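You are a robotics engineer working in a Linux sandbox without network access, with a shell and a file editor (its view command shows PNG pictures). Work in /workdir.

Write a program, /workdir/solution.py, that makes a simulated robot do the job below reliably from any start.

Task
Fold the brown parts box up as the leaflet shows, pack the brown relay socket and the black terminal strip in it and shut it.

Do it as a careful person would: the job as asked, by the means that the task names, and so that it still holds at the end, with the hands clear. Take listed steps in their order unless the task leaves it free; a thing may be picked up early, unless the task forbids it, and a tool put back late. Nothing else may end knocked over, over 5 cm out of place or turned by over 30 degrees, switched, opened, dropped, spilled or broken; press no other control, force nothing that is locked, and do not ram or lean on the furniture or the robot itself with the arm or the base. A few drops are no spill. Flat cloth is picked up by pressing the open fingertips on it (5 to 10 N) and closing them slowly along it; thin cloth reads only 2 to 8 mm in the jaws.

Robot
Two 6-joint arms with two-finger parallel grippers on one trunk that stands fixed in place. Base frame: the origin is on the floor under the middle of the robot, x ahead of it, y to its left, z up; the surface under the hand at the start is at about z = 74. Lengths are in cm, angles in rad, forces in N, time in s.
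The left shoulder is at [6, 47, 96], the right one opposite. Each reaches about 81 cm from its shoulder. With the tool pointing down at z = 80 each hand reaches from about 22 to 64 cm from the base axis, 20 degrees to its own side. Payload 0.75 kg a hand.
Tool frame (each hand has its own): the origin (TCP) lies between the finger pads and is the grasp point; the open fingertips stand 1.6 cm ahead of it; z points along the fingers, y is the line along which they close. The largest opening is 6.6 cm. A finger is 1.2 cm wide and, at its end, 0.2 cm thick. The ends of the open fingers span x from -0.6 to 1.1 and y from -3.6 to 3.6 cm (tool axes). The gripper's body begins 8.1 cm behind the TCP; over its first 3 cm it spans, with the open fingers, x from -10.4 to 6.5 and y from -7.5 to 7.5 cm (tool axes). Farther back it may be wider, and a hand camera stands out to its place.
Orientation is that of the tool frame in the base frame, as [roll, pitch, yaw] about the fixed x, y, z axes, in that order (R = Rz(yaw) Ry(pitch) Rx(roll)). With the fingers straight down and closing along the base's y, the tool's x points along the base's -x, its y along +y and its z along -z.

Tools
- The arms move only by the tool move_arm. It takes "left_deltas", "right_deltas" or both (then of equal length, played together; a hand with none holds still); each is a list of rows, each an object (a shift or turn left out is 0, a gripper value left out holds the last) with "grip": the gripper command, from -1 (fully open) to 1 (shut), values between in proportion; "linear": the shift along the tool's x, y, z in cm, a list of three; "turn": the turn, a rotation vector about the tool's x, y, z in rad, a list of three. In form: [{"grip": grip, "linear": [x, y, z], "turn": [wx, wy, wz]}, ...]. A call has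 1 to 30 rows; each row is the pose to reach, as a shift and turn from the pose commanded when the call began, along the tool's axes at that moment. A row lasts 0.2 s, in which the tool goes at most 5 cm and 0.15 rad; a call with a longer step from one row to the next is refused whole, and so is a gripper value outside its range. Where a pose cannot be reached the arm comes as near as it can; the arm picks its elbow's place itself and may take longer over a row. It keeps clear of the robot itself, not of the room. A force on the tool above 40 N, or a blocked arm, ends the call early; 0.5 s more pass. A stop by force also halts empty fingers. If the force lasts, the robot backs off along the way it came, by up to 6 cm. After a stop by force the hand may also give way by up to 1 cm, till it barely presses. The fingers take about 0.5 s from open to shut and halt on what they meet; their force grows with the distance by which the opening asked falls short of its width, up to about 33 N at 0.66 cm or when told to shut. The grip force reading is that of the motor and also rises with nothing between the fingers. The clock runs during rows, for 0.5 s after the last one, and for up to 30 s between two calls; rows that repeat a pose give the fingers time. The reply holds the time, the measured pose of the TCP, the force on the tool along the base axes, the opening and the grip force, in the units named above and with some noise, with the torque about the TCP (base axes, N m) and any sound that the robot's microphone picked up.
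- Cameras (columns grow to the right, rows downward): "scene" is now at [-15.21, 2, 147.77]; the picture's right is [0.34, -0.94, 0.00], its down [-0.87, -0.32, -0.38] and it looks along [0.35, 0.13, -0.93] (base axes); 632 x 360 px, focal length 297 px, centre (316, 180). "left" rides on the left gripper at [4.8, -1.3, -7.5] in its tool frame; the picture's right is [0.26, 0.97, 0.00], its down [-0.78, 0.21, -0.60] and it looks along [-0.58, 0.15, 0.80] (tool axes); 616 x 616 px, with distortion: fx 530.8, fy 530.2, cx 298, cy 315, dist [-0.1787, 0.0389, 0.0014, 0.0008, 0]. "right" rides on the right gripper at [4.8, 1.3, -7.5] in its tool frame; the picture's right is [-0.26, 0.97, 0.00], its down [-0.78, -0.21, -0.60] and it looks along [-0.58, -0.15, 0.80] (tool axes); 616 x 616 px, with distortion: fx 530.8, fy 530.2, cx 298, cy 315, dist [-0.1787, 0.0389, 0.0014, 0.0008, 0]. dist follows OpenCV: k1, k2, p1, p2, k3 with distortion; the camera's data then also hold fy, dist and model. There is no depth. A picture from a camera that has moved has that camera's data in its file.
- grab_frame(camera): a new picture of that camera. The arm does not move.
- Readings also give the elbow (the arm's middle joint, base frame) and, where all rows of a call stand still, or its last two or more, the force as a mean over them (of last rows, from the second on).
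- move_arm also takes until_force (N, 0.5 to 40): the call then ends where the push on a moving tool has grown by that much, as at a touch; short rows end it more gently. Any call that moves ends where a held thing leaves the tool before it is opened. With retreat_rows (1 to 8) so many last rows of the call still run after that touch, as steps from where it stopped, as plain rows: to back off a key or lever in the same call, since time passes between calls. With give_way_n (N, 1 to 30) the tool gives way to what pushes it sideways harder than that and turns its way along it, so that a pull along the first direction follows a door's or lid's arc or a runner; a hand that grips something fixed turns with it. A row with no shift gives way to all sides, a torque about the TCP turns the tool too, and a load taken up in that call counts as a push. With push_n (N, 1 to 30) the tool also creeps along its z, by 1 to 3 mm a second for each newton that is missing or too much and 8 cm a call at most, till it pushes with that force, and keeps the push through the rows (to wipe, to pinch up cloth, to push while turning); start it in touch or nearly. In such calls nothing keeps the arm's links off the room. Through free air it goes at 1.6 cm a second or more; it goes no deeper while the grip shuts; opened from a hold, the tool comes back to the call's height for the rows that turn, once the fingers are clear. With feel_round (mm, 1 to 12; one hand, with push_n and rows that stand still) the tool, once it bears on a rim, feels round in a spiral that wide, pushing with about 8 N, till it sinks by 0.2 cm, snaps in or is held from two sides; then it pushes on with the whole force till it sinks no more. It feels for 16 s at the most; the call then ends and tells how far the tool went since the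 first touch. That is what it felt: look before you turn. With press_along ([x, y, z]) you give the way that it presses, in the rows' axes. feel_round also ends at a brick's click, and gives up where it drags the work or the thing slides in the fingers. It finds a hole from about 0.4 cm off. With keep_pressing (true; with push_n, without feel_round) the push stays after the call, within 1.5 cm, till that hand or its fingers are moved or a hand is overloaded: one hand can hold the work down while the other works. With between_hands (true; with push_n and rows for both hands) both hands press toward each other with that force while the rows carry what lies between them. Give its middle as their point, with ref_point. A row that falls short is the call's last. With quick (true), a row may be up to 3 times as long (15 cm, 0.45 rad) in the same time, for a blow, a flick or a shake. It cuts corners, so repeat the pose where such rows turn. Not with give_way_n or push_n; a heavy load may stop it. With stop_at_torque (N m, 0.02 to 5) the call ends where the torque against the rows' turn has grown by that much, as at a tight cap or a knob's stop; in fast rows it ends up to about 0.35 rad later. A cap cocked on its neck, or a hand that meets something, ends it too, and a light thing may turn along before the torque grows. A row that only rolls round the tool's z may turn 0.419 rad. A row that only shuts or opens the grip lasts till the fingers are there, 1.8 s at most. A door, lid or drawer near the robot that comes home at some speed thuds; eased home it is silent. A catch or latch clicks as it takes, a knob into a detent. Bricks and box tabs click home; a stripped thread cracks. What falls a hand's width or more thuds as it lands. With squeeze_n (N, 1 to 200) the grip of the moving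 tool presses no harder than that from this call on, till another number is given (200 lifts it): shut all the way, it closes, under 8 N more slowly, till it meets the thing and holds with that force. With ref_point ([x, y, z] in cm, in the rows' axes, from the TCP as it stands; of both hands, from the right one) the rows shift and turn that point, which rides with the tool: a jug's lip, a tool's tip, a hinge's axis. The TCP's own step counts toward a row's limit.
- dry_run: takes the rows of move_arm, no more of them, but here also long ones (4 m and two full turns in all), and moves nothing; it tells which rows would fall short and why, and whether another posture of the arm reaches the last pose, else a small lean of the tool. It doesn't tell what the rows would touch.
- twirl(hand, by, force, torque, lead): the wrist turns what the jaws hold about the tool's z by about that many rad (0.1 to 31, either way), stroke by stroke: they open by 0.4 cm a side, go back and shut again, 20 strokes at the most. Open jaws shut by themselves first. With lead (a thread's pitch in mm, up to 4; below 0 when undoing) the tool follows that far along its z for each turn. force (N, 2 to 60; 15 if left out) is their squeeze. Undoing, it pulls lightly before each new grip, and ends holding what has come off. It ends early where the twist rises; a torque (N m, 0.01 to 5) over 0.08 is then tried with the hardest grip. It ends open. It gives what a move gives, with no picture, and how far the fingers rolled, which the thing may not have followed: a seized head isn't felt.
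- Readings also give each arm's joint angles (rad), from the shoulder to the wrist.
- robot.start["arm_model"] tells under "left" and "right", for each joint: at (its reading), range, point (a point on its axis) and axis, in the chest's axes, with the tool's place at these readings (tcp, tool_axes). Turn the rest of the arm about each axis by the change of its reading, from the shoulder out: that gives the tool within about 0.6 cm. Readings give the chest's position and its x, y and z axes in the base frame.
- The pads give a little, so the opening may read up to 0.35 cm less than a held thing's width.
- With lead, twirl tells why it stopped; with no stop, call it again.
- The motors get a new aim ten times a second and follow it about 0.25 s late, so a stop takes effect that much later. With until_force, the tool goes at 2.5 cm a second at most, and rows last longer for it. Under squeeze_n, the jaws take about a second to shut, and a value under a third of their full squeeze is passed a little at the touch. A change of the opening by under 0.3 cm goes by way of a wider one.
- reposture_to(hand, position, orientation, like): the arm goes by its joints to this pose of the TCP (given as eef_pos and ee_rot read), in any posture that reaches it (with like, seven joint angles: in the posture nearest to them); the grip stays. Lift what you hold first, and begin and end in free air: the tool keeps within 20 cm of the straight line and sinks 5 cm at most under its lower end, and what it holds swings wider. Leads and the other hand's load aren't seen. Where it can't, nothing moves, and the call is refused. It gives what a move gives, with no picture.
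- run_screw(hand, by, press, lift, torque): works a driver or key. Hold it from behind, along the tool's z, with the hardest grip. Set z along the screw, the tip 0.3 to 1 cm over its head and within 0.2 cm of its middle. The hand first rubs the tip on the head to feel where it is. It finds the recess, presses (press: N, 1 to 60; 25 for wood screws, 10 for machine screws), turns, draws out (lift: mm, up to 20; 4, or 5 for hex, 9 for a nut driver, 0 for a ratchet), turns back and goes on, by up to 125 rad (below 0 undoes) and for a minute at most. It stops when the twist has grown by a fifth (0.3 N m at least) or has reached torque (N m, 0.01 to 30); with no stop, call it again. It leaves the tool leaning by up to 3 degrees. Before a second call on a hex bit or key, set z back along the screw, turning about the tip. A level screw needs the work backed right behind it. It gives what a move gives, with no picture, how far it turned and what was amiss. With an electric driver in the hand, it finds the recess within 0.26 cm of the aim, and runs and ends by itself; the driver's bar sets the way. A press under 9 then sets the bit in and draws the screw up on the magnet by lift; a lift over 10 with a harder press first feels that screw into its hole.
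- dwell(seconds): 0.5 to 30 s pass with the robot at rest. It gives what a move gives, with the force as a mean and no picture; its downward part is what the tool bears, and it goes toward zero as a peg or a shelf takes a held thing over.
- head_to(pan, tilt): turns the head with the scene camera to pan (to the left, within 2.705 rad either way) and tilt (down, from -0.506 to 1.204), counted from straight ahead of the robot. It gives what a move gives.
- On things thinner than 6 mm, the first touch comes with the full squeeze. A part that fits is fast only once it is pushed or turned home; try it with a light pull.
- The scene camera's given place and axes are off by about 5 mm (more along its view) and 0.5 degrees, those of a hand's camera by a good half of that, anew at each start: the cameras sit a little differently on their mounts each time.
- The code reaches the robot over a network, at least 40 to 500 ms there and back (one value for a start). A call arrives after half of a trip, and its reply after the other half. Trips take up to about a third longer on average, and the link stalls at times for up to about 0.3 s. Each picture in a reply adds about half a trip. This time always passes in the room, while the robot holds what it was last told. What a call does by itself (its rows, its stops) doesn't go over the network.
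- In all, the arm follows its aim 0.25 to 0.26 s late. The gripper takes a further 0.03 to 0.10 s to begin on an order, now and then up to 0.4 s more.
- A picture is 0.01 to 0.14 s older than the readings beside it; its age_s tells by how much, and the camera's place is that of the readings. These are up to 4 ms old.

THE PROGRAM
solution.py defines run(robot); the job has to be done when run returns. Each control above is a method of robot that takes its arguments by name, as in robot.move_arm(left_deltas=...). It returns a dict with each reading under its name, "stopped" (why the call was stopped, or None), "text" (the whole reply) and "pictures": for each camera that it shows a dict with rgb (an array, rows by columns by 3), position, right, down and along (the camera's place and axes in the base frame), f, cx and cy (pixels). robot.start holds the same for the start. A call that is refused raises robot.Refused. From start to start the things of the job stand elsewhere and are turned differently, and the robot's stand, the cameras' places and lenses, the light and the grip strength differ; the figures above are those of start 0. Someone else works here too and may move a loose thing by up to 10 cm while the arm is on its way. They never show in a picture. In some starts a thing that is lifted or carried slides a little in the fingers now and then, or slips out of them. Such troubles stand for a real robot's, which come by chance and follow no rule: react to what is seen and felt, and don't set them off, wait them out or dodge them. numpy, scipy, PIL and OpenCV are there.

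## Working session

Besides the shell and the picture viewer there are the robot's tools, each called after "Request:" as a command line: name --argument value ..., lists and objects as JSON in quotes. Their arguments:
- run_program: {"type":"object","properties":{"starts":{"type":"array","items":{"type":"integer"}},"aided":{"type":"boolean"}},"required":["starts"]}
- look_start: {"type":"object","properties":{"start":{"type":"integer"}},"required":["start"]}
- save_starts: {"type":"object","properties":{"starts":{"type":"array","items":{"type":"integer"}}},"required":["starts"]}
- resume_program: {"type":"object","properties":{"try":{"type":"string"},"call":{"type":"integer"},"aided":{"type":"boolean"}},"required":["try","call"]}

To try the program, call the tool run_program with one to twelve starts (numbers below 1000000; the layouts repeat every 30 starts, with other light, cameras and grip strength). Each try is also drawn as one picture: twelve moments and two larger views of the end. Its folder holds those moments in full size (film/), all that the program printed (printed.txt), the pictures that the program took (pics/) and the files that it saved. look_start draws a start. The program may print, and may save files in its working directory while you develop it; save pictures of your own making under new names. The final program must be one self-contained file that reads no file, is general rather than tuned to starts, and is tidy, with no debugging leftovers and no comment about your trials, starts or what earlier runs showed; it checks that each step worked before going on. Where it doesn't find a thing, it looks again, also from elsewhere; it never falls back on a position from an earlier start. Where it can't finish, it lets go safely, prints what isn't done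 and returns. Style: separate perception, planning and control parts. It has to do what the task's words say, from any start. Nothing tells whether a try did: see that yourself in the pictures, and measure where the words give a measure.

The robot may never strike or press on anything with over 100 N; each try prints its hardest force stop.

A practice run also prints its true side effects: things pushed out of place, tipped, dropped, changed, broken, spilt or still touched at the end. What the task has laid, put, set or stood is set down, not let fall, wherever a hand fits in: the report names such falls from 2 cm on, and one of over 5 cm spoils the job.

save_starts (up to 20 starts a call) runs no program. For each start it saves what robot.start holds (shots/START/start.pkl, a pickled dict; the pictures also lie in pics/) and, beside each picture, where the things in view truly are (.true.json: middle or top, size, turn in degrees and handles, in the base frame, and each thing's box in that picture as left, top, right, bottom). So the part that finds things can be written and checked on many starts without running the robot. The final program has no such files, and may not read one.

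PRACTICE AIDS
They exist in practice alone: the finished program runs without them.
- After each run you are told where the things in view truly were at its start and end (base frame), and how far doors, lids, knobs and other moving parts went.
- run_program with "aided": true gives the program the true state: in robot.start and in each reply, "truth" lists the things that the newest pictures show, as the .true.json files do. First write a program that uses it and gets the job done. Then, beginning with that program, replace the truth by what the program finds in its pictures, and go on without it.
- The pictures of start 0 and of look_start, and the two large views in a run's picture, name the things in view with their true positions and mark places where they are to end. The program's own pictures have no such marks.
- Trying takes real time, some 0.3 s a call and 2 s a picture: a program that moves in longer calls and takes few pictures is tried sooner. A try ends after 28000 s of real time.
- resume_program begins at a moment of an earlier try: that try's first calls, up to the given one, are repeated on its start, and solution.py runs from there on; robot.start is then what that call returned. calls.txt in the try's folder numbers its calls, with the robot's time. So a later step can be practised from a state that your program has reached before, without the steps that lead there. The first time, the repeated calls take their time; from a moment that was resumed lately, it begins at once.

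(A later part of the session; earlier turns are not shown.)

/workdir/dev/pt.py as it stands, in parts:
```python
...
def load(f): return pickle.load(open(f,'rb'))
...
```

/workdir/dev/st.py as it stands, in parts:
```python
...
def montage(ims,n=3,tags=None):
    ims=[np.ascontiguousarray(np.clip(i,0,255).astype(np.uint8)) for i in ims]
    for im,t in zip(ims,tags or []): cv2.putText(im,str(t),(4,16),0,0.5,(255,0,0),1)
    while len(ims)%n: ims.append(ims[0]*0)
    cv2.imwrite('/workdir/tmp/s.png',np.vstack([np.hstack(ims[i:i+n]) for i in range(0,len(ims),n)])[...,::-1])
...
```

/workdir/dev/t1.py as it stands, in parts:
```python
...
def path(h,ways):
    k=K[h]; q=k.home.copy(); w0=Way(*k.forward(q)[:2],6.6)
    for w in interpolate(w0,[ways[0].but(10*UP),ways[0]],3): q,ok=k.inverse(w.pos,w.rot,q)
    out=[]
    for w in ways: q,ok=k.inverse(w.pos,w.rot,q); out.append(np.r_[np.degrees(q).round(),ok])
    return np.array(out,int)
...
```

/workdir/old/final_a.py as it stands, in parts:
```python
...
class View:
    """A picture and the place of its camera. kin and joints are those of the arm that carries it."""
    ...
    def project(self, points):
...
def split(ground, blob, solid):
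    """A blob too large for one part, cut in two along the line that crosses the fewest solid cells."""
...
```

Request:
run_program --starts '[100,101,102,103,104,105,106,107,108,109,110,111]' --aided false

```text
start 100: the program ran to its end; ended at 762 s after 364 calls; force stops 0; side effects: none; picture: runs/067_start100/film.png
truly, at the start (base frame, cm): brown parts box middle [34.9, 1.8, 74.1], turned 165.0 degrees; brown relay socket middle [41.7, 29.0, 75.9], turned 106.0 degrees; brown parts box inside top [34.9, 1.7, 74.3], turned 165.0 degrees; black terminal strip middle [52.0, 30.7, 75.9], turned -179.0 degrees; brown parts box right side middle [23.4, 4.8, 74.1], turned to -0.0 degrees (shut 90.0, open 0.0); brown parts box back wall middle [32.3, -8.3, 74.1], turned to -0.0 degrees (shut 90.0, open 0.0); brown parts box right back ear middle [20.8, -5.1, 74.1], turned to 0.0 degrees (shut 90.0, open 0.0); brown parts box front wall middle [37.5, 11.9, 74.1], turned to -0.0 degrees (shut 90.0, open 0.0); brown parts box right front ear middle [26.0, 14.8, 74.1], turned to -0.0 degrees (shut 90.0, open 0.0); brown parts box lid middle [29.8, -17.8, 74.1], turned to 0.0 degrees (shut 90.0, open 0.0); brown parts box left side middle [46.5, -1.1, 74.1], turned to -0.0 degrees (shut 90.0, open 0.0); brown parts box right lid wing middle [19.3, -15.5, 74.1], turned to 0.0 degrees (shut 90.0, open 0.0); brown parts box wall top middle [38.3, 14.9, 74.1], turned to -0.0 degrees (shut 90.0, open 0.0); brown parts box left back ear middle [43.9, -11.1, 74.1], turned to 0.0 degrees (shut 90.0, open 0.0); brown parts box inner wall middle [39.1, 17.9, 74.1], turned to -0.0 degrees (shut 90.0, open 0.0); brown parts box left front ear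 middle [49.0, 8.8, 74.1], turned to -0.0 degrees (shut 90.0, open 0.0)
truly, at the end (base frame, cm): black terminal strip middle [39.7, -8.9, 75.2], turned 91.0 degrees; order board middle [47.1, 30.0, 74.5], turned 101.0 degrees; brown parts box lid middle [36.4, -9.9, 79.3], turned to 94.7 degrees (shut 90.0, open 0.0); brown parts box right side middle [27.3, -9.5, 76.9], turned to 90.2 degrees (shut 90.0, open 0.0)
truly, parts that move: brown parts box right side turns from 90 (shut) to 0 (open) degrees: -0 at the start, -0 to 159.6 on the way, 90.2 at the end; brown parts box back wall turns from 90 (shut) to 0 (open) degrees: -0 at the start, -1.6 to 90.5 on the way, 87.8 at the end; brown parts box right back ear turns from 90 (shut) to 0 (open) degrees: 0 at the start, -66.1 to 150 on the way, 89.5 at the end; brown parts box front wall turns from 90 (shut) to 0 (open) degrees: -0 at the start, -0.7 to 90.6 on the way, 89.5 at the end; brown parts box right front ear turns from 90 (shut) to 0 (open) degrees: -0 at the start, -74.1 to 148.8 on the way, 89.6 at the end; brown parts box lid turns from 90 (shut) to 0 (open) degrees: 0 at the start, -0.4 to 94.7 on the way, 94.7 at the end; brown parts box left side turns from 90 (shut) to 0 (open) degrees: -0 at the start, -0 to 158.4 on the way, 89.8 at the end; brown parts box right lid wing turns from 90 (shut) to 0 (open) degrees: 0 at the start, 0 to 153.4 on the way, 91.3 at the end
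The box is folded, packed and shut.

start 101: the program ran to its end; ended at 793 s after 367 calls; force stops 0; side effects: none; picture: runs/067_start101/film.png
truly, at the start (base frame, cm): brown parts box middle [36.5, -2.8, 74.1], turned 162.0 degrees; brown relay socket middle [51.0, 26.8, 75.9], turned -92.0 degrees; brown parts box inside top [36.5, -3.0, 74.3], turned 162.0 degrees; black terminal strip middle [40.6, 28.4, 75.9], turned -17.0 degrees; order board middle [45.5, 27.5, 74.5], turned -97.0 degrees; brown parts box back wall middle [33.2, -12.7, 74.1], turned to -0.0 degrees (shut 90.0, open 0.0); brown parts box right side middle [25.2, 0.9, 74.1], turned to -0.0 degrees (shut 90.0, open 0.0); brown parts box right back ear middle [22.0, -8.8, 74.1], turned to 0.0 degrees (shut 90.0, open 0.0); brown parts box left side middle [47.8, -6.6, 74.1], turned to -0.0 degrees (shut 90.0, open 0.0); brown parts box left back ear middle [44.6, -16.3, 74.1], turned to 0.0 degrees (shut 90.0, open 0.0); brown parts box lid middle [30.1, -22.1, 74.1], turned to 0.0 degrees (shut 90.0, open 0.0); brown parts box front wall middle [39.8, 7.1, 74.1], turned to -0.0 degrees (shut 90.0, open 0.0); brown parts box wall top middle [40.8, 10.0, 74.1], turned to -0.0 degrees (shut 90.0, open 0.0); brown parts box inner wall middle [41.7, 12.9, 74.1], turned to -0.0 degrees (shut 90.0, open 0.0); brown parts box right lid wing middle [19.8, -19.0, 74.1], turned to 0.0 degrees (shut 90.0, open 0.0); brown parts box right front ear middle [28.5, 10.7, 74.1], turned to -0.0 degrees (shut 90.0, open 0.0)
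truly, at the end (base frame, cm): brown relay socket middle [39.8, -8.6, 75.2], turned -178.0 degrees; order board middle [45.5, 27.6, 74.5], turned -97.0 degrees; brown parts box lid middle [36.4, -9.6, 79.3], turned to 94.8 degrees (shut 90.0, open 0.0); brown parts box right side middle [27.3, -9.0, 76.9], turned to 90.2 degrees (shut 90.0, open 0.0)
truly, parts that move: brown parts box back wall turns from 90 (shut) to 0 (open) degrees: -0 at the start, -2.8 to 90.5 on the way, 87.9 at the end; brown parts box right side turns from 90 (shut) to 0 (open) degrees: -0 at the start, -0 to 158.2 on the way, 90.2 at the end; brown parts box right back ear turns from 90 (shut) to 0 (open) degrees: 0 at the start, -35.4 to 150.2 on the way, 89.5 at the end; brown parts box left side turns from 90 (shut) to 0 (open) degrees: -0 at the start, -0 to 158.9 on the way, 89.8 at the end; brown parts box left back ear turns from 90 (shut) to 0 (open) degrees: 0 at the start, -66.9 to 152.8 on the way, 89.5 at the end; brown parts box lid turns from 90 (shut) to 0 (open) degrees: 0 at the start, -1.3 to 94.8 on the way, 94.8 at the end; brown parts box front wall turns from 90 (shut) to 0 (open) degrees: -0 at the start, -0.5 to 90.5 on the way, 89.5 at the end; brown parts box wall top turns from 90 (shut) to 0 (open) degrees: -0 at the start, -0.2 to 97.5 on the way, 94.4 at the end
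The box is folded, packed and shut.

start 102: the program ran to its end; ended at 793 s after 378 calls; force stops 0; side effects: none; picture: runs/067_start102/film.png
truly, at the start (base frame, cm): brown parts box middle [29.9, 0.1, 74.1], turned 147.0 degrees; brown relay socket middle [40.0, 25.8, 75.9], turned 126.0 degrees; brown parts box inside top [29.8, -0.1, 74.3], turned 147.0 degrees; black terminal strip middle [49.1, 31.0, 75.9], turned -159.0 degrees; brown parts box left side middle [39.9, -6.5, 74.1], turned to -0.0 degrees (shut 90.0, open 0.0); brown parts box front wall middle [35.7, 8.8, 74.1], turned to -0.0 degrees (shut 90.0, open 0.0); brown parts box left front ear middle [45.5, 2.1, 74.1], turned to -0.0 degrees (shut 90.0, open 0.0); brown parts box back wall middle [24.2, -8.6, 74.1], turned to -0.0 degrees (shut 90.0, open 0.0); brown parts box left back ear middle [34.2, -15.0, 74.1], turned to 0.0 degrees (shut 90.0, open 0.0); brown parts box wall top middle [37.3, 11.4, 74.1], turned to -0.0 degrees (shut 90.0, open 0.0); brown parts box inner wall middle [39.0, 13.9, 74.1], turned to -0.0 degrees (shut 90.0, open 0.0); brown parts box right side middle [20.0, 6.6, 74.1], turned to -0.0 degrees (shut 90.0, open 0.0); box leaflet middle [62.8, -7.6, 87.3], turned -92.0 degrees; order board middle [44.7, 28.7, 74.5], turned 121.0 degrees; brown parts box right front ear middle [25.6, 15.2, 74.1], turned to -0.0 degrees (shut 90.0, open 0.0); brown parts box lid middle [18.7, -16.9, 74.1], turned to -0.0 degrees (shut 90.0, open 0.0)
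truly, at the end (base frame, cm): black terminal strip middle [38.9, -8.7, 75.2], turned 91.0 degrees; order board middle [44.7, 28.7, 74.5], turned 121.0 degrees; brown parts box lid middle [35.7, -9.5, 79.3], turned to 94.6 degrees (shut 90.0, open 0.0); brown parts box right side middle [26.6, -9.3, 76.9], turned to 90.0 degrees (shut 90.0, open 0.0)
truly, parts that move: brown parts box left side turns from 90 (shut) to 0 (open) degrees: -0 at the start, -0 to 158.2 on the way, 89.8 at the end; brown parts box front wall turns from 90 (shut) to 0 (open) degrees: -0 at the start, -1.2 to 90.5 on the way, 89.5 at the end; brown parts box left front ear turns from 90 (shut) to 0 (open) degrees: -0 at the start, -69.4 to 155.9 on the way, 89.6 at the end; brown parts box back wall turns from 90 (shut) to 0 (open) degrees: -0 at the start, -1.7 to 90.5 on the way, 87.8 at the end; brown parts box left back ear turns from 90 (shut) to 0 (open) degrees: 0 at the start, -64 to 151.3 on the way, 89.5 at the end; brown parts box wall top turns from 90 (shut) to 0 (open) degrees: -0 at the start, -0.3 to 97.8 on the way, 94.5 at the end; brown parts box inner wall turns from 90 (shut) to 0 (open) degrees: -0 at the start, -0 to 109.6 on the way, 84.8 at the end; brown parts box right side turns from 90 (shut) to 0 (open) degrees: -0 at the start, -0 to 158.7 on the way, 90 at the end
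folding a wing: the right hand cannot reach
The box is folded, packed and shut.

start 103: the program ran to its end; ended at 756 s after 356 calls; force stops 0; side effects: none; picture: runs/067_start103/film.png
truly, at the start (base frame, cm): brown parts box middle [39.7, -21.1, 74.1], turned 174.0 degrees; brown relay socket middle [43.7, 13.7, 75.9], turned -137.0 degrees; brown parts box inside top [39.7, -21.3, 74.3], turned 174.0 degrees; black terminal strip middle [37.4, 22.1, 75.9], turned -62.0 degrees; brown parts box right side middle [27.9, -19.8, 74.1], turned to -0.0 degrees (shut 90.0, open 0.0); brown parts box right front ear middle [29.0, -9.6, 74.1], turned to -0.0 degrees (shut 90.0, open 0.0); brown parts box front wall middle [40.9, -10.7, 74.1], turned to -0.0 degrees (shut 90.0, open 0.0); brown parts box wall top middle [41.2, -7.7, 74.1], turned to -0.0 degrees (shut 90.0, open 0.0); brown parts box inner wall middle [41.6, -4.6, 74.1], turned to -0.0 degrees (shut 90.0, open 0.0); brown parts box right back ear middle [26.7, -29.9, 74.1], turned to 0.0 degrees (shut 90.0, open 0.0); brown parts box back wall middle [38.5, -31.5, 74.1], turned to -0.0 degrees (shut 90.0, open 0.0); order board middle [40.3, 18.0, 74.5], turned -142.0 degrees; brown parts box left side middle [51.6, -22.4, 74.1], turned to -0.0 degrees (shut 90.0, open 0.0); brown parts box left front ear middle [52.7, -12.2, 74.1], turned to -0.0 degrees (shut 90.0, open 0.0); brown parts box right lid wing middle [26.7, -40.4, 74.1], turned to 0.0 degrees (shut 90.0, open 0.0); brown parts box left back ear middle [50.4, -32.6, 74.1], turned to 0.0 degrees (shut 90.0, open 0.0)
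truly, at the end (base frame, cm): brown parts box middle [35.9, -8.7, 74.1], turned -178.0 degrees; black terminal strip middle [39.4, -8.3, 75.2], turned -86.0 degrees; order board middle [40.3, 18.0, 74.5], turned -142.0 degrees; folded blue t-shirt middle [50.2, 69.9, 76.9], turned -179.0 degrees; brown parts box left back ear middle [42.4, -15.8, 76.9], turned to 89.5 degrees (shut 90.0, open 0.0); folded blue t-shirt middle [50.6, 69.3, 74.9], turned 179.0 degrees; brown parts box lid middle [36.0, -9.4, 79.3], turned to 94.8 degrees (shut 90.0, open 0.0); brown parts box right side middle [26.8, -9.1, 76.9], turned to 90.2 degrees (shut 90.0, open 0.0)
truly, parts that move: brown parts box right side turns from 90 (shut) to 0 (open) degrees: -0 at the start, -0 to 158.7 on the way, 90.2 at the end; brown parts box right front ear turns from 90 (shut) to 0 (open) degrees: -0 at the start, -71 to 148.9 on the way, 89.6 at the end; brown parts box front wall turns from 90 (shut) to 0 (open) degrees: -0 at the start, -0.7 to 90.6 on the way, 89.5 at the end; brown parts box wall top turns from 90 (shut) to 0 (open) degrees: -0 at the start, -0.2 to 97.3 on the way, 94.5 at the end; brown parts box inner wall turns from 90 (shut) to 0 (open) degrees: -0 at the start, -0 to 109.7 on the way, 84.7 at the end; brown parts box right back ear turns from 90 (shut) to 0 (open) degrees: 0 at the start, -62.4 to 149.2 on the way, 89.5 at the end; brown parts box back wall turns from 90 (shut) to 0 (open) degrees: -0 at the start, -1.7 to 90.5 on the way, 87.9 at the end; brown parts box left side turns from 90 (shut) to 0 (open) degrees: -0 at the start, -0 to 157.9 on the way, 89.8 at the end
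The box is folded, packed and shut.

start 104: the program ran to its end; ended at 766 s after 354 calls; force stops 0; side effects: none; picture: runs/067_start104/film.png
truly, at the start (base frame, cm): brown parts box middle [37.9, -11.1, 74.1], turned -177.0 degrees; brown relay socket middle [33.6, 21.2, 75.9], turned 95.0 degrees; brown parts box inside top [37.9, -11.3, 74.3], turned -177.0 degrees; black terminal strip middle [44.0, 21.0, 75.9], turned 170.0 degrees; brown parts box right side middle [26.0, -11.8, 74.1], turned to -0.0 degrees (shut 90.0, open 0.0); brown parts box right front ear middle [25.4, -1.5, 74.1], turned to -0.0 degrees (shut 90.0, open 0.0); brown parts box front wall middle [37.3, -0.7, 74.1], turned to -0.0 degrees (shut 90.0, open 0.0); order board middle [39.1, 21.3, 74.5], turned 90.0 degrees; brown parts box right back ear middle [26.5, -22.0, 74.1], turned to 0.0 degrees (shut 90.0, open 0.0); brown parts box inner wall middle [37.0, 5.4, 74.1], turned to -0.0 degrees (shut 90.0, open 0.0); brown parts box wall top middle [37.1, 2.4, 74.1], turned to -0.0 degrees (shut 90.0, open 0.0); brown parts box back wall middle [38.4, -21.5, 74.1], turned to -0.0 degrees (shut 90.0, open 0.0); brown parts box left side middle [49.8, -10.5, 74.1], turned to -0.0 degrees (shut 90.0, open 0.0); brown parts box left front ear middle [49.2, -0.2, 74.1], turned to -0.0 degrees (shut 90.0, open 0.0); brown parts box right lid wing middle [28.2, -32.3, 74.1], turned to 0.0 degrees (shut 90.0, open 0.0); brown parts box lid middle [39.0, -31.4, 74.1], turned to 0.0 degrees (shut 90.0, open 0.0)
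truly, at the end (base frame, cm): black terminal strip middle [38.8, -8.1, 75.2], turned 90.0 degrees; order board middle [39.1, 21.2, 74.5], turned 90.0 degrees; brown parts box lid middle [35.7, -9.5, 79.3], turned to 94.7 degrees (shut 90.0, open 0.0); folded blue t-shirt middle [40.2, 79.9, 76.9], turned -179.0 degrees; brown parts box right side middle [26.6, -8.9, 76.9], turned to 90.3 degrees (shut 90.0, open 0.0)
truly, parts that move: brown parts box right side turns from 90 (shut) to 0 (open) degrees: -0 at the start, -0 to 159.3 on the way, 90.3 at the end; brown parts box right front ear turns from 90 (shut) to 0 (open) degrees: -0 at the start, -72.9 to 147.8 on the way, 89.6 at the end; brown parts box front wall turns from 90 (shut) to 0 (open) degrees: -0 at the start, -0.3 to 90.6 on the way, 89.5 at the end; brown parts box right back ear turns from 90 (shut) to 0 (open) degrees: 0 at the start, -35.2 to 153 on the way, 89.5 at the end; brown parts box inner wall turns from 90 (shut) to 0 (open) degrees: -0 at the start, -0 to 109.6 on the way, 85.1 at the end; brown parts box wall top turns from 90 (shut) to 0 (open) degrees: -0 at the start, -0.2 to 97.9 on the way, 94.2 at the end; brown parts box back wall turns from 90 (shut) to 0 (open) degrees: -0 at the start, -1.1 to 90.5 on the way, 87.9 at the end; brown parts box left side turns from 90 (shut) to 0 (open) degrees: -0 at the start, -0 to 158.8 on the way, 89.8 at the end
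The box is folded, packed and shut.

start 105: the program ran to its end; ended at 800 s after 394 calls; force stops 0; side effects: none; picture: runs/067_start105/film.png
truly, at the start (base frame, cm): brown parts box middle [34.1, -15.2, 74.1], turned 163.0 degrees; brown relay socket middle [32.3, 22.8, 75.9], turned -154.0 degrees; brown parts box inside top [34.0, -15.4, 74.3], turned 163.0 degrees; black terminal strip middle [28.8, 32.7, 75.9], turned -79.0 degrees; brown parts box inner wall middle [38.9, 0.6, 74.1], turned to -0.0 degrees (shut 90.0, open 0.0); order board middle [30.3, 28.0, 74.5], turned -159.0 degrees; brown parts box wall top middle [38.0, -2.3, 74.1], turned to -0.0 degrees (shut 90.0, open 0.0); brown parts box front wall middle [37.1, -5.2, 74.1], turned to -0.0 degrees (shut 90.0, open 0.0); brown parts box right front ear middle [25.7, -2.0, 74.1], turned to -0.0 degrees (shut 90.0, open 0.0); brown parts box right side middle [22.7, -11.8, 74.1], turned to -0.0 degrees (shut 90.0, open 0.0); brown parts box left front ear middle [48.4, -8.9, 74.1], turned to -0.0 degrees (shut 90.0, open 0.0); brown parts box right back ear middle [19.7, -21.6, 74.1], turned to 0.0 degrees (shut 90.0, open 0.0); brown parts box back wall middle [31.0, -25.2, 74.1], turned to -0.0 degrees (shut 90.0, open 0.0); brown parts box left side middle [45.5, -18.7, 74.1], turned to -0.0 degrees (shut 90.0, open 0.0); brown parts box right lid wing middle [17.7, -31.9, 74.1], turned to 0.0 degrees (shut 90.0, open 0.0); box leaflet middle [61.2, -15.5, 87.3], turned -89.0 degrees
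truly, at the end (base frame, cm): brown parts box middle [35.5, -9.0, 74.1], turned 180.0 degrees; brown relay socket middle [38.9, -8.9, 75.2], turned -179.0 degrees; order board middle [30.3, 28.0, 74.5], turned -159.0 degrees; brown parts box right back ear middle [29.2, -16.3, 76.9], turned to 89.5 degrees (shut 90.0, open 0.0); brown parts box back wall middle [35.4, -16.8, 76.9], turned to 88.1 degrees (shut 90.0, open 0.0); brown parts box left back ear middle [41.7, -16.4, 76.9], turned to 89.8 degrees (shut 90.0, open 0.0); brown parts box lid middle [35.5, -9.7, 79.3], turned to 94.5 degrees (shut 90.0, open 0.0); brown parts box right lid wing middle [26.8, -9.4, 77.2], turned to 91.2 degrees (shut 90.0, open 0.0); brown parts box right side middle [26.3, -9.0, 76.9], turned to 89.7 degrees (shut 90.0, open 0.0); folded blue t-shirt middle [40.2, 79.9, 76.9], turned -179.0 degrees
truly, parts that move: brown parts box inner wall turns from 90 (shut) to 0 (open) degrees: -0 at the start, -0 to 109.8 on the way, 88.8 at the end; brown parts box wall top turns from 90 (shut) to 0 (open) degrees: -0 at the start, -0.2 to 96.6 on the way, 90.5 at the end; brown parts box front wall turns from 90 (shut) to 0 (open) degrees: -0 at the start, -1.7 to 90.5 on the way, 89.5 at the end; brown parts box right front ear turns from 90 (shut) to 0 (open) degrees: -0 at the start, -70.9 to 149.4 on the way, 89.6 at the end; brown parts box right side turns from 90 (shut) to 0 (open) degrees: -0 at the start, -0 to 158.6 on the way, 89.7 at the end; brown parts box left front ear turns from 90 (shut) to 0 (open) degrees: -0 at the start, -69.8 to 156.3 on the way, 89.6 at the end; brown parts box right back ear turns from 90 (shut) to 0 (open) degrees: 0 at the start, -33.7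 to 149.6 on the way, 89.5 at the end; brown parts box back wall turns from 90 (shut) to 0 (open) degrees: -0 at the start, -0.2 to 90.5 on the way, 88.1 at the end
packing a part: the part has slipped out
The box is folded, packed and shut.

start 106: the program ran to its end; ended at 928 s after 401 calls; force stops 0; side effects: none; picture: runs/067_start106/film.png
truly, at the start (base frame, cm): brown parts box middle [40.3, -22.3, 74.1], turned 158.0 degrees; brown relay socket middle [56.3, 16.4, 75.9], turned -91.0 degrees; brown parts box inside top [40.2, -22.5, 74.3], turned 158.0 degrees; black terminal strip middle [46.0, 17.9, 75.9], turned -16.0 degrees; folded blue t-shirt middle [45.1, 69.9, 76.9], turned -179.0 degrees; folded blue t-shirt middle [45.6, 69.3, 74.9], turned 179.0 degrees; brown parts box right side middle [29.2, -17.9, 74.1], turned to -0.0 degrees (shut 90.0, open 0.0); brown parts box back wall middle [36.4, -32.0, 74.1], turned to -0.0 degrees (shut 90.0, open 0.0); brown parts box right back ear middle [25.4, -27.4, 74.1], turned to 0.0 degrees (shut 90.0, open 0.0); brown parts box front wall middle [44.2, -12.6, 74.1], turned to -0.0 degrees (shut 90.0, open 0.0); brown parts box right front ear middle [33.1, -8.3, 74.1], turned to -0.0 degrees (shut 90.0, open 0.0); brown parts box wall top middle [45.3, -9.8, 74.1], turned to -0.0 degrees (shut 90.0, open 0.0); brown parts box left side middle [51.3, -26.8, 74.1], turned to -0.0 degrees (shut 90.0, open 0.0); brown parts box lid middle [32.6, -41.2, 74.1], turned to 0.0 degrees (shut 90.0, open 0.0); brown parts box left back ear middle [47.5, -36.3, 74.1], turned to 0.0 degrees (shut 90.0, open 0.0); brown parts box right lid wing middle [22.5, -37.4, 74.1], turned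 to 0.0 degrees (shut 90.0, open 0.0)
truly, at the end (base frame, cm): brown relay socket middle [38.3, -9.1, 75.2], turned 179.0 degrees; folded blue t-shirt middle [45.1, 69.9, 76.9], turned -179.0 degrees; folded blue t-shirt middle [45.6, 69.3, 74.9], turned 179.0 degrees; brown parts box lid middle [35.0, -10.1, 79.3], turned to 94.6 degrees (shut 90.0, open 0.0); brown parts box right side middle [25.9, -8.9, 76.9], turned to 90.2 degrees (shut 90.0, open 0.0)
truly, parts that move: brown parts box right side turns from 90 (shut) to 0 (open) degrees: -0 at the start, -0 to 158.9 on the way, 90.2 at the end; brown parts box back wall turns from 90 (shut) to 0 (open) degrees: -0 at the start, -1.6 to 90.5 on the way, 87.9 at the end; brown parts box right back ear turns from 90 (shut) to 0 (open) degrees: 0 at the start, -63.1 to 149.2 on the way, 89.5 at the end; brown parts box front wall turns from 90 (shut) to 0 (open) degrees: -0 at the start, -1 to 90.5 on the way, 89.5 at the end; brown parts box right front ear turns from 90 (shut) to 0 (open) degrees: -0 at the start, -71.8 to 146.4 on the way, 89.6 at the end; brown parts box wall top turns from 90 (shut) to 0 (open) degrees: -0 at the start, -0.2 to 97.2 on the way, 94 at the end; brown parts box left side turns from 90 (shut) to 0 (open) degrees: -0 at the start, -0 to 159.4 on the way, 89.7 at the end; brown parts box lid turns from 90 (shut) to 0 (open) degrees: 0 at the start, -0.5 to 94.7 on the way, 94.6 at the end
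lining the blank up: a move ended early: out of reach
raising a side: it has sprung flat again
packing a part: the part has slipped out
The box is folded, packed and shut.

start 107: the program ran to its end; ended at 769 s after 360 calls; force stops 0; side effects: none; picture: runs/067_start107/film.png
truly, at the start (base frame, cm): brown parts box middle [35.2, -3.7, 74.1], turned 157.0 degrees; brown relay socket middle [42.7, 35.9, 75.9], turned -13.0 degrees; brown parts box inside top [35.1, -3.9, 74.3], turned 157.0 degrees; black terminal strip middle [39.2, 26.1, 75.9], turned 62.0 degrees; brown parts box back wall middle [31.1, -13.3, 74.1], turned to -0.0 degrees (shut 90.0, open 0.0); brown parts box left side middle [46.1, -8.4, 74.1], turned to -0.0 degrees (shut 90.0, open 0.0); brown parts box left back ear middle [42.1, -17.8, 74.1], turned to 0.0 degrees (shut 90.0, open 0.0); brown parts box right side middle [24.2, 1.0, 74.1], turned to -0.0 degrees (shut 90.0, open 0.0); brown parts box front wall middle [39.3, 5.9, 74.1], turned to -0.0 degrees (shut 90.0, open 0.0); brown parts box right back ear middle [20.2, -8.5, 74.1], turned to 0.0 degrees (shut 90.0, open 0.0); brown parts box lid middle [27.2, -22.4, 74.1], turned to -0.0 degrees (shut 90.0, open 0.0); brown parts box wall top middle [40.5, 8.7, 74.1], turned to -0.0 degrees (shut 90.0, open 0.0); brown parts box left front ear middle [50.2, 1.1, 74.1], turned to -0.0 degrees (shut 90.0, open 0.0); order board middle [41.0, 30.7, 74.5], turned -18.0 degrees; brown parts box right front ear middle [28.3, 10.4, 74.1], turned to -0.0 degrees (shut 90.0, open 0.0); brown parts box left lid wing middle [37.0, -26.9, 74.1], turned to 0.0 degrees (shut 90.0, open 0.0)
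truly, at the end (base frame, cm): brown relay socket middle [39.3, -8.4, 75.2], turned -87.0 degrees; order board middle [41.0, 30.7, 74.5], turned -18.0 degrees; brown parts box lid middle [36.3, -9.7, 79.3], turned to 94.8 degrees (shut 90.0, open 0.0); brown parts box right side middle [27.1, -9.2, 76.9], turned to 90.2 degrees (shut 90.0, open 0.0)
truly, parts that move: brown parts box back wall turns from 90 (shut) to 0 (open) degrees: -0 at the start, -1.5 to 90.5 on the way, 87.9 at the end; brown parts box left side turns from 90 (shut) to 0 (open) degrees: -0 at the start, -0 to 158.9 on the way, 89.8 at the end; brown parts box left back ear turns from 90 (shut) to 0 (open) degrees: 0 at the start, -65 to 154.6 on the way, 89.5 at the end; brown parts box right side turns from 90 (shut) to 0 (open) degrees: -0 at the start, -0 to 158.1 on the way, 90.2 at the end; brown parts box front wall turns from 90 (shut) to 0 (open) degrees: -0 at the start, -1.5 to 90.6 on the way, 89.5 at the end; brown parts box right back ear turns from 90 (shut) to 0 (open) degrees: 0 at the start, -65.1 to 153.5 on the way, 89.5 at the end; brown parts box lid turns from 90 (shut) to 0 (open) degrees: -0 at the start, -0.4 to 94.8 on the way, 94.8 at the end; brown parts box wall top turns from 90 (shut) to 0 (open) degrees: -0 at the start, -0.2 to 97.8 on the way, 94 at the end
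The box is folded, packed and shut.

start 108: the program ran to its end; ended at 785 s after 365 calls; force stops 0; side effects: none; picture: runs/067_start108/film.png
truly, at the start (base frame, cm): brown parts box middle [29.1, -6.0, 74.1], turned -147.0 degrees; brown relay socket middle [35.1, 24.2, 75.9], turned 98.0 degrees; brown parts box inside top [29.2, -6.1, 74.3], turned -147.0 degrees; black terminal strip middle [45.5, 24.6, 75.9], turned 173.0 degrees; brown parts box back wall middle [34.7, -14.7, 74.1], turned to -0.0 degrees (shut 90.0, open 0.0); order board middle [40.6, 24.6, 74.5], turned 93.0 degrees; brown parts box left back ear middle [44.6, -8.2, 74.1], turned to 0.0 degrees (shut 90.0, open 0.0); brown parts box left side middle [39.1, 0.5, 74.1], turned to -0.0 degrees (shut 90.0, open 0.0); brown parts box left front ear middle [33.6, 9.1, 74.1], turned to -0.0 degrees (shut 90.0, open 0.0); brown parts box lid middle [40.0, -23.1, 74.1], turned to 0.0 degrees (shut 90.0, open 0.0); brown parts box right back ear middle [24.6, -21.0, 74.1], turned to 0.0 degrees (shut 90.0, open 0.0); brown parts box right side middle [19.0, -12.4, 74.1], turned to -0.0 degrees (shut 90.0, open 0.0); brown parts box left lid wing middle [49.3, -17.5, 74.1], turned to 0.0 degrees (shut 90.0, open 0.0); brown parts box front wall middle [23.5, 2.8, 74.1], turned to -0.0 degrees (shut 90.0, open 0.0); brown parts box right lid wing middle [31.1, -29.2, 74.1], turned to 0.0 degrees (shut 90.0, open 0.0); brown parts box wall top middle [21.8, 5.4, 74.1], turned to -0.0 degrees (shut 90.0, open 0.0)
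truly, at the end (base frame, cm): black terminal strip middle [38.9, -8.8, 75.2], turned 86.0 degrees; order board middle [40.6, 24.6, 74.5], turned 93.0 degrees; brown parts box lid middle [35.6, -9.8, 79.3], turned to 94.8 degrees (shut 90.0, open 0.0); brown parts box right side middle [26.5, -9.1, 76.9], turned to 90.3 degrees (shut 90.0, open 0.0)
truly, parts that move: brown parts box back wall turns from 90 (shut) to 0 (open) degrees: -0 at the start, -1.6 to 90.5 on the way, 87.9 at the end; brown parts box left back ear turns from 90 (shut) to 0 (open) degrees: 0 at the start, -65.9 to 153 on the way, 89.5 at the end; brown parts box left side turns from 90 (shut) to 0 (open) degrees: -0 at the start, -0 to 158.7 on the way, 89.8 at the end; brown parts box left front ear turns from 90 (shut) to 0 (open) degrees: -0 at the start, -71.1 to 152.2 on the way, 89.6 at the end; brown parts box lid turns from 90 (shut) to 0 (open) degrees: 0 at the start, -0.4 to 94.8 on the way, 94.8 at the end; brown parts box right back ear turns from 90 (shut) to 0 (open) degrees: 0 at the start, -64.1 to 150.2 on the way, 89.5 at the end; brown parts box right side turns from 90 (shut) to 0 (open) degrees: -0 at the start, -0 to 158.2 on the way, 90.3 at the end; brown parts box left lid wing turns from 90 (shut) to 0 (open) degrees: 0 at the start, 0 to 152.9 on the way, 90.9 at the end
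lining the blank up: the left hand cannot reach
The box is folded, packed and shut.

start 109: the program ran to its end; ended at 836 s after 372 calls; force stops 0; side effects: none; picture: runs/067_start109/film.png
truly, at the start (base frame, cm): brown parts box middle [34.8, -11.7, 74.1], turned -160.0 degrees; brown relay socket middle [49.2, 21.7, 75.9], turned -56.0 degrees; brown parts box inside top [34.8, -11.8, 74.3], turned -160.0 degrees; black terminal strip middle [39.9, 17.0, 75.9], turned 19.0 degrees; brown parts box inner wall middle [29.2, 3.9, 74.1], turned to -0.0 degrees (shut 90.0, open 0.0); order board middle [44.4, 19.1, 74.5], turned -61.0 degrees; brown parts box wall top middle [30.2, 1.1, 74.1], turned to -0.0 degrees (shut 90.0, open 0.0); brown parts box left front ear middle [42.6, 2.0, 74.1], turned to -0.0 degrees (shut 90.0, open 0.0); brown parts box front wall middle [31.3, -1.8, 74.1], turned to -0.0 degrees (shut 90.0, open 0.0); brown parts box right side middle [23.6, -15.6, 74.1], turned to -0.0 degrees (shut 90.0, open 0.0); brown parts box right front ear middle [20.1, -6.0, 74.1], turned to -0.0 degrees (shut 90.0, open 0.0); brown parts box right back ear middle [27.0, -25.3, 74.1], turned to 0.0 degrees (shut 90.0, open 0.0); brown parts box back wall middle [38.3, -21.5, 74.1], turned to -0.0 degrees (shut 90.0, open 0.0); brown parts box left side middle [46.0, -7.7, 74.1], turned to -0.0 degrees (shut 90.0, open 0.0); brown parts box left back ear middle [49.4, -17.3, 74.1], turned to 0.0 degrees (shut 90.0, open 0.0); brown parts box lid middle [41.6, -30.8, 74.1], turned to 0.0 degrees (shut 90.0, open 0.0)
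truly, at the end (base frame, cm): brown relay socket middle [39.0, -8.4, 75.2], turned -176.0 degrees; brown parts box back wall middle [35.9, -16.4, 76.9], turned to 87.9 degrees (shut 90.0, open 0.0); order board middle [44.4, 19.1, 74.5], turned -61.0 degrees; brown parts box lid middle [35.8, -9.3, 79.3], turned to 94.8 degrees (shut 90.0, open 0.0); folded blue t-shirt middle [40.2, 79.9, 76.9], turned -179.0 degrees; brown parts box right side middle [26.6, -8.8, 76.9], turned to 90.1 degrees (shut 90.0, open 0.0)
truly, parts that move: brown parts box inner wall turns from 90 (shut) to 0 (open) degrees: -0 at the start, -0 to 109.3 on the way, 84.5 at the end; brown parts box wall top turns from 90 (shut) to 0 (open) degrees: -0 at the start, -0.2 to 97.9 on the way, 94.7 at the end; brown parts box left front ear turns from 90 (shut) to 0 (open) degrees: -0 at the start, -70.9 to 156.8 on the way, 89.6 at the end; brown parts box front wall turns from 90 (shut) to 0 (open) degrees: -0 at the start, -1.3 to 90.6 on the way, 89.5 at the end; brown parts box right side turns from 90 (shut) to 0 (open) degrees: -0 at the start, -0 to 157.7 on the way, 90.1 at the end; brown parts box right front ear turns from 90 (shut) to 0 (open) degrees: -0 at the start, -68.1 to 147 on the way, 89.6 at the end; brown parts box right back ear turns from 90 (shut) to 0 (open) degrees: 0 at the start, -63.3 to 153.9 on the way, 89.5 at the end; brown parts box back wall turns from 90 (shut) to 0 (open) degrees: -0 at the start, -0.6 to 90.5 on the way, 87.9 at the end
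The box is folded, packed and shut.

start 110: the program ran to its end; ended at 772 s after 383 calls; force stops 0; side effects: none; picture: runs/067_start110/film.png
truly, at the start (base frame, cm): brown parts box middle [41.1, -6.0, 74.1], turned 167.0 degrees; brown relay socket middle [47.8, 29.6, 75.9], turned 88.0 degrees; brown parts box inside top [41.1, -6.1, 74.3], turned 167.0 degrees; black terminal strip middle [58.1, 28.1, 75.9], turned 163.0 degrees; brown parts box right side middle [29.5, -3.3, 74.1], turned to -0.0 degrees (shut 90.0, open 0.0); brown parts box right front ear middle [31.9, 6.7, 74.1], turned to -0.0 degrees (shut 90.0, open 0.0); brown parts box front wall middle [43.5, 4.2, 74.1], turned to -0.0 degrees (shut 90.0, open 0.0); brown parts box right back ear middle [27.2, -13.3, 74.1], turned to 0.0 degrees (shut 90.0, open 0.0); brown parts box back wall middle [38.8, -16.1, 74.1], turned to -0.0 degrees (shut 90.0, open 0.0); brown parts box wall top middle [44.2, 7.2, 74.1], turned to -0.0 degrees (shut 90.0, open 0.0); brown parts box inner wall middle [44.9, 10.2, 74.1], turned to -0.0 degrees (shut 90.0, open 0.0); brown parts box left side middle [52.7, -8.7, 74.1], turned to -0.0 degrees (shut 90.0, open 0.0); order board middle [53.2, 29.0, 74.5], turned 83.0 degrees; brown parts box left front ear middle [55.0, 1.3, 74.1], turned to -0.0 degrees (shut 90.0, open 0.0); brown parts box left back ear middle [50.4, -18.6, 74.1], turned to 0.0 degrees (shut 90.0, open 0.0); brown parts box right lid wing middle [25.9, -23.6, 74.1], turned to 0.0 degrees (shut 90.0, open 0.0)
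truly, at the end (base frame, cm): black terminal strip middle [39.3, -9.4, 75.2], turned 91.0 degrees; order board middle [53.2, 29.0, 74.5], turned 83.0 degrees; brown parts box lid middle [35.8, -10.2, 79.3], turned to 94.8 degrees (shut 90.0, open 0.0); brown parts box right side middle [26.7, -9.5, 76.9], turned to 90.2 degrees (shut 90.0, open 0.0)
truly, parts that move: brown parts box right side turns from 90 (shut) to 0 (open) degrees: -0 at the start, -0 to 157.8 on the way, 90.2 at the end; brown parts box right front ear turns from 90 (shut) to 0 (open) degrees: -0 at the start, -68.2 to 145.6 on the way, 89.6 at the end; brown parts box front wall turns from 90 (shut) to 0 (open) degrees: -0 at the start, -1.6 to 91 on the way, 89.5 at the end; brown parts box right back ear turns from 90 (shut) to 0 (open) degrees: 0 at the start, -65.9 to 153.3 on the way, 89.5 at the end; brown parts box back wall turns from 90 (shut) to 0 (open) degrees: -0 at the start, -0.6 to 90.5 on the way, 87.9 at the end; brown parts box wall top turns from 90 (shut) to 0 (open) degrees: -0 at the start, -0.2 to 97.7 on the way, 94.2 at the end; brown parts box inner wall turns from 90 (shut) to 0 (open) degrees: -0 at the start, -0 to 109.7 on the way, 85.1 at the end; brown parts box left side turns from 90 (shut) to 0 (open) degrees: -0 at the start, -0 to 158.9 on the way, 89.8 at the end
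raising a side: it has sprung flat again
The box is folded, packed and shut.

start 111: the program ran to its end; ended at 802 s after 368 calls; force stops 0; side effects: none; picture: runs/067_start111/film.png
truly, at the start (base frame, cm): brown parts box middle [39.1, -23.4, 74.1], turned -165.0 degrees; brown relay socket middle [45.0, 10.8, 75.9], turned 158.0 degrees; brown parts box inside top [39.2, -23.6, 74.3], turned -165.0 degrees; black terminal strip middle [49.9, 20.0, 75.9], turned -127.0 degrees; order board middle [47.5, 15.7, 74.5], turned 153.0 degrees; brown parts box inner wall middle [34.8, -7.5, 74.1], turned to -0.0 degrees (shut 90.0, open 0.0); brown parts box wall top middle [35.6, -10.4, 74.1], turned to -0.0 degrees (shut 90.0, open 0.0); brown parts box right side middle [27.6, -26.6, 74.1], turned to -0.0 degrees (shut 90.0, open 0.0); brown parts box front wall middle [36.4, -13.4, 74.1], turned to -0.0 degrees (shut 90.0, open 0.0); brown parts box right front ear middle [25.0, -16.6, 74.1], turned to -0.0 degrees (shut 90.0, open 0.0); brown parts box back wall middle [41.9, -33.5, 74.1], turned to -0.0 degrees (shut 90.0, open 0.0); brown parts box right back ear middle [30.3, -36.4, 74.1], turned to 0.0 degrees (shut 90.0, open 0.0); brown parts box left front ear middle [47.9, -10.4, 74.1], turned to -0.0 degrees (shut 90.0, open 0.0); brown parts box left side middle [50.6, -20.3, 74.1], turned to -0.0 degrees (shut 90.0, open 0.0); brown parts box left back ear middle [53.3, -30.2, 74.1], turned to 0.0 degrees (shut 90.0, open 0.0); brown parts box lid middle [44.5, -43.1, 74.1], turned to 0.0 degrees (shut 90.0, open 0.0)
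truly, at the end (base frame, cm): black terminal strip middle [38.8, -9.2, 75.2], turned -179.0 degrees; folded blue t-shirt middle [50.1, 69.9, 76.9], turned -179.0 degrees; folded blue t-shirt middle [50.6, 69.3, 74.9], turned 179.0 degrees; brown parts box lid middle [35.6, -10.0, 79.3], turned to 94.8 degrees (shut 90.0, open 0.0); order board middle [47.5, 15.7, 74.5], turned 153.0 degrees; brown parts box right side middle [26.5, -9.1, 76.9], turned to 89.9 degrees (shut 90.0, open 0.0)
truly, parts that move: brown parts box inner wall turns from 90 (shut) to 0 (open) degrees: -0 at the start, -0 to 109.7 on the way, 84.5 at the end; brown parts box wall top turns from 90 (shut) to 0 (open) degrees: -0 at the start, -0.2 to 97.1 on the way, 94.8 at the end; brown parts box right side turns from 90 (shut) to 0 (open) degrees: -0 at the start, -0 to 157.9 on the way, 89.9 at the end; brown parts box front wall turns from 90 (shut) to 0 (open) degrees: -0 at the start, -0.3 to 90.5 on the way, 89.5 at the end; brown parts box right front ear turns from 90 (shut) to 0 (open) degrees: -0 at the start, -68.7 to 149.1 on the way, 89.6 at the end; brown parts box back wall turns from 90 (shut) to 0 (open) degrees: -0 at the start, -1.7 to 90.5 on the way, 87.9 at the end; brown parts box right back ear turns from 90 (shut) to 0 (open) degrees: 0 at the start, -63.8 to 149.6 on the way, 89.5 at the end; brown parts box left front ear turns from 90 (shut) to 0 (open) degrees: -0 at the start, -70.6 to 155.6 on the way, 89.6 at the end
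The box is folded, packed and shut.
```

```bash
cd /workdir && cat > tmp/ends.py <<'E'
import sys; sys.path.insert(0,'/workdir/dev')
from st import *
from PIL import Image
def cropf(f,point,hw=(42,52),k=3):
    pic=json.load(open(f[:-4]+'.json')); pic['rgb']=np.array(Image.open(f).convert('RGB'))
    c=View('scene',pic,np.ones(3,np.float32)).project(np.array([point],float))[0].astype(int)
    im=(255*(pic['rgb']/255.)**0.6)[c[1]-hw[0]:c[1]+hw[0],c[0]-hw[1]:c[0]+hw[1]]
    return cv2.resize(im,None,fx=k,fy=k,interpolation=cv2.INTER_CUBIC)
ims=[];tags=[]
for d in sorted(glob.glob(f'/workdir/runs/{sys.argv[1]}_start*')):
    fs=sorted(glob.glob(d+'/pics/*.png'),key=lambda x:int(os.path.basename(x).split('_')[0]))
    lastleft=max(i for i,f in enumerate(fs) if f.endswith('_left.png'))
    ims+=[cropf(fs[lastleft+1],(35.7,-11,78)),cropf(fs[-1],(35.7,-11,78))]; tags+=[d[-3:]+' packed',d[-3:]+' end']
montage(ims,6,tags)
E
python3 tmp/ends.py 067
```

```text
(no output)
```

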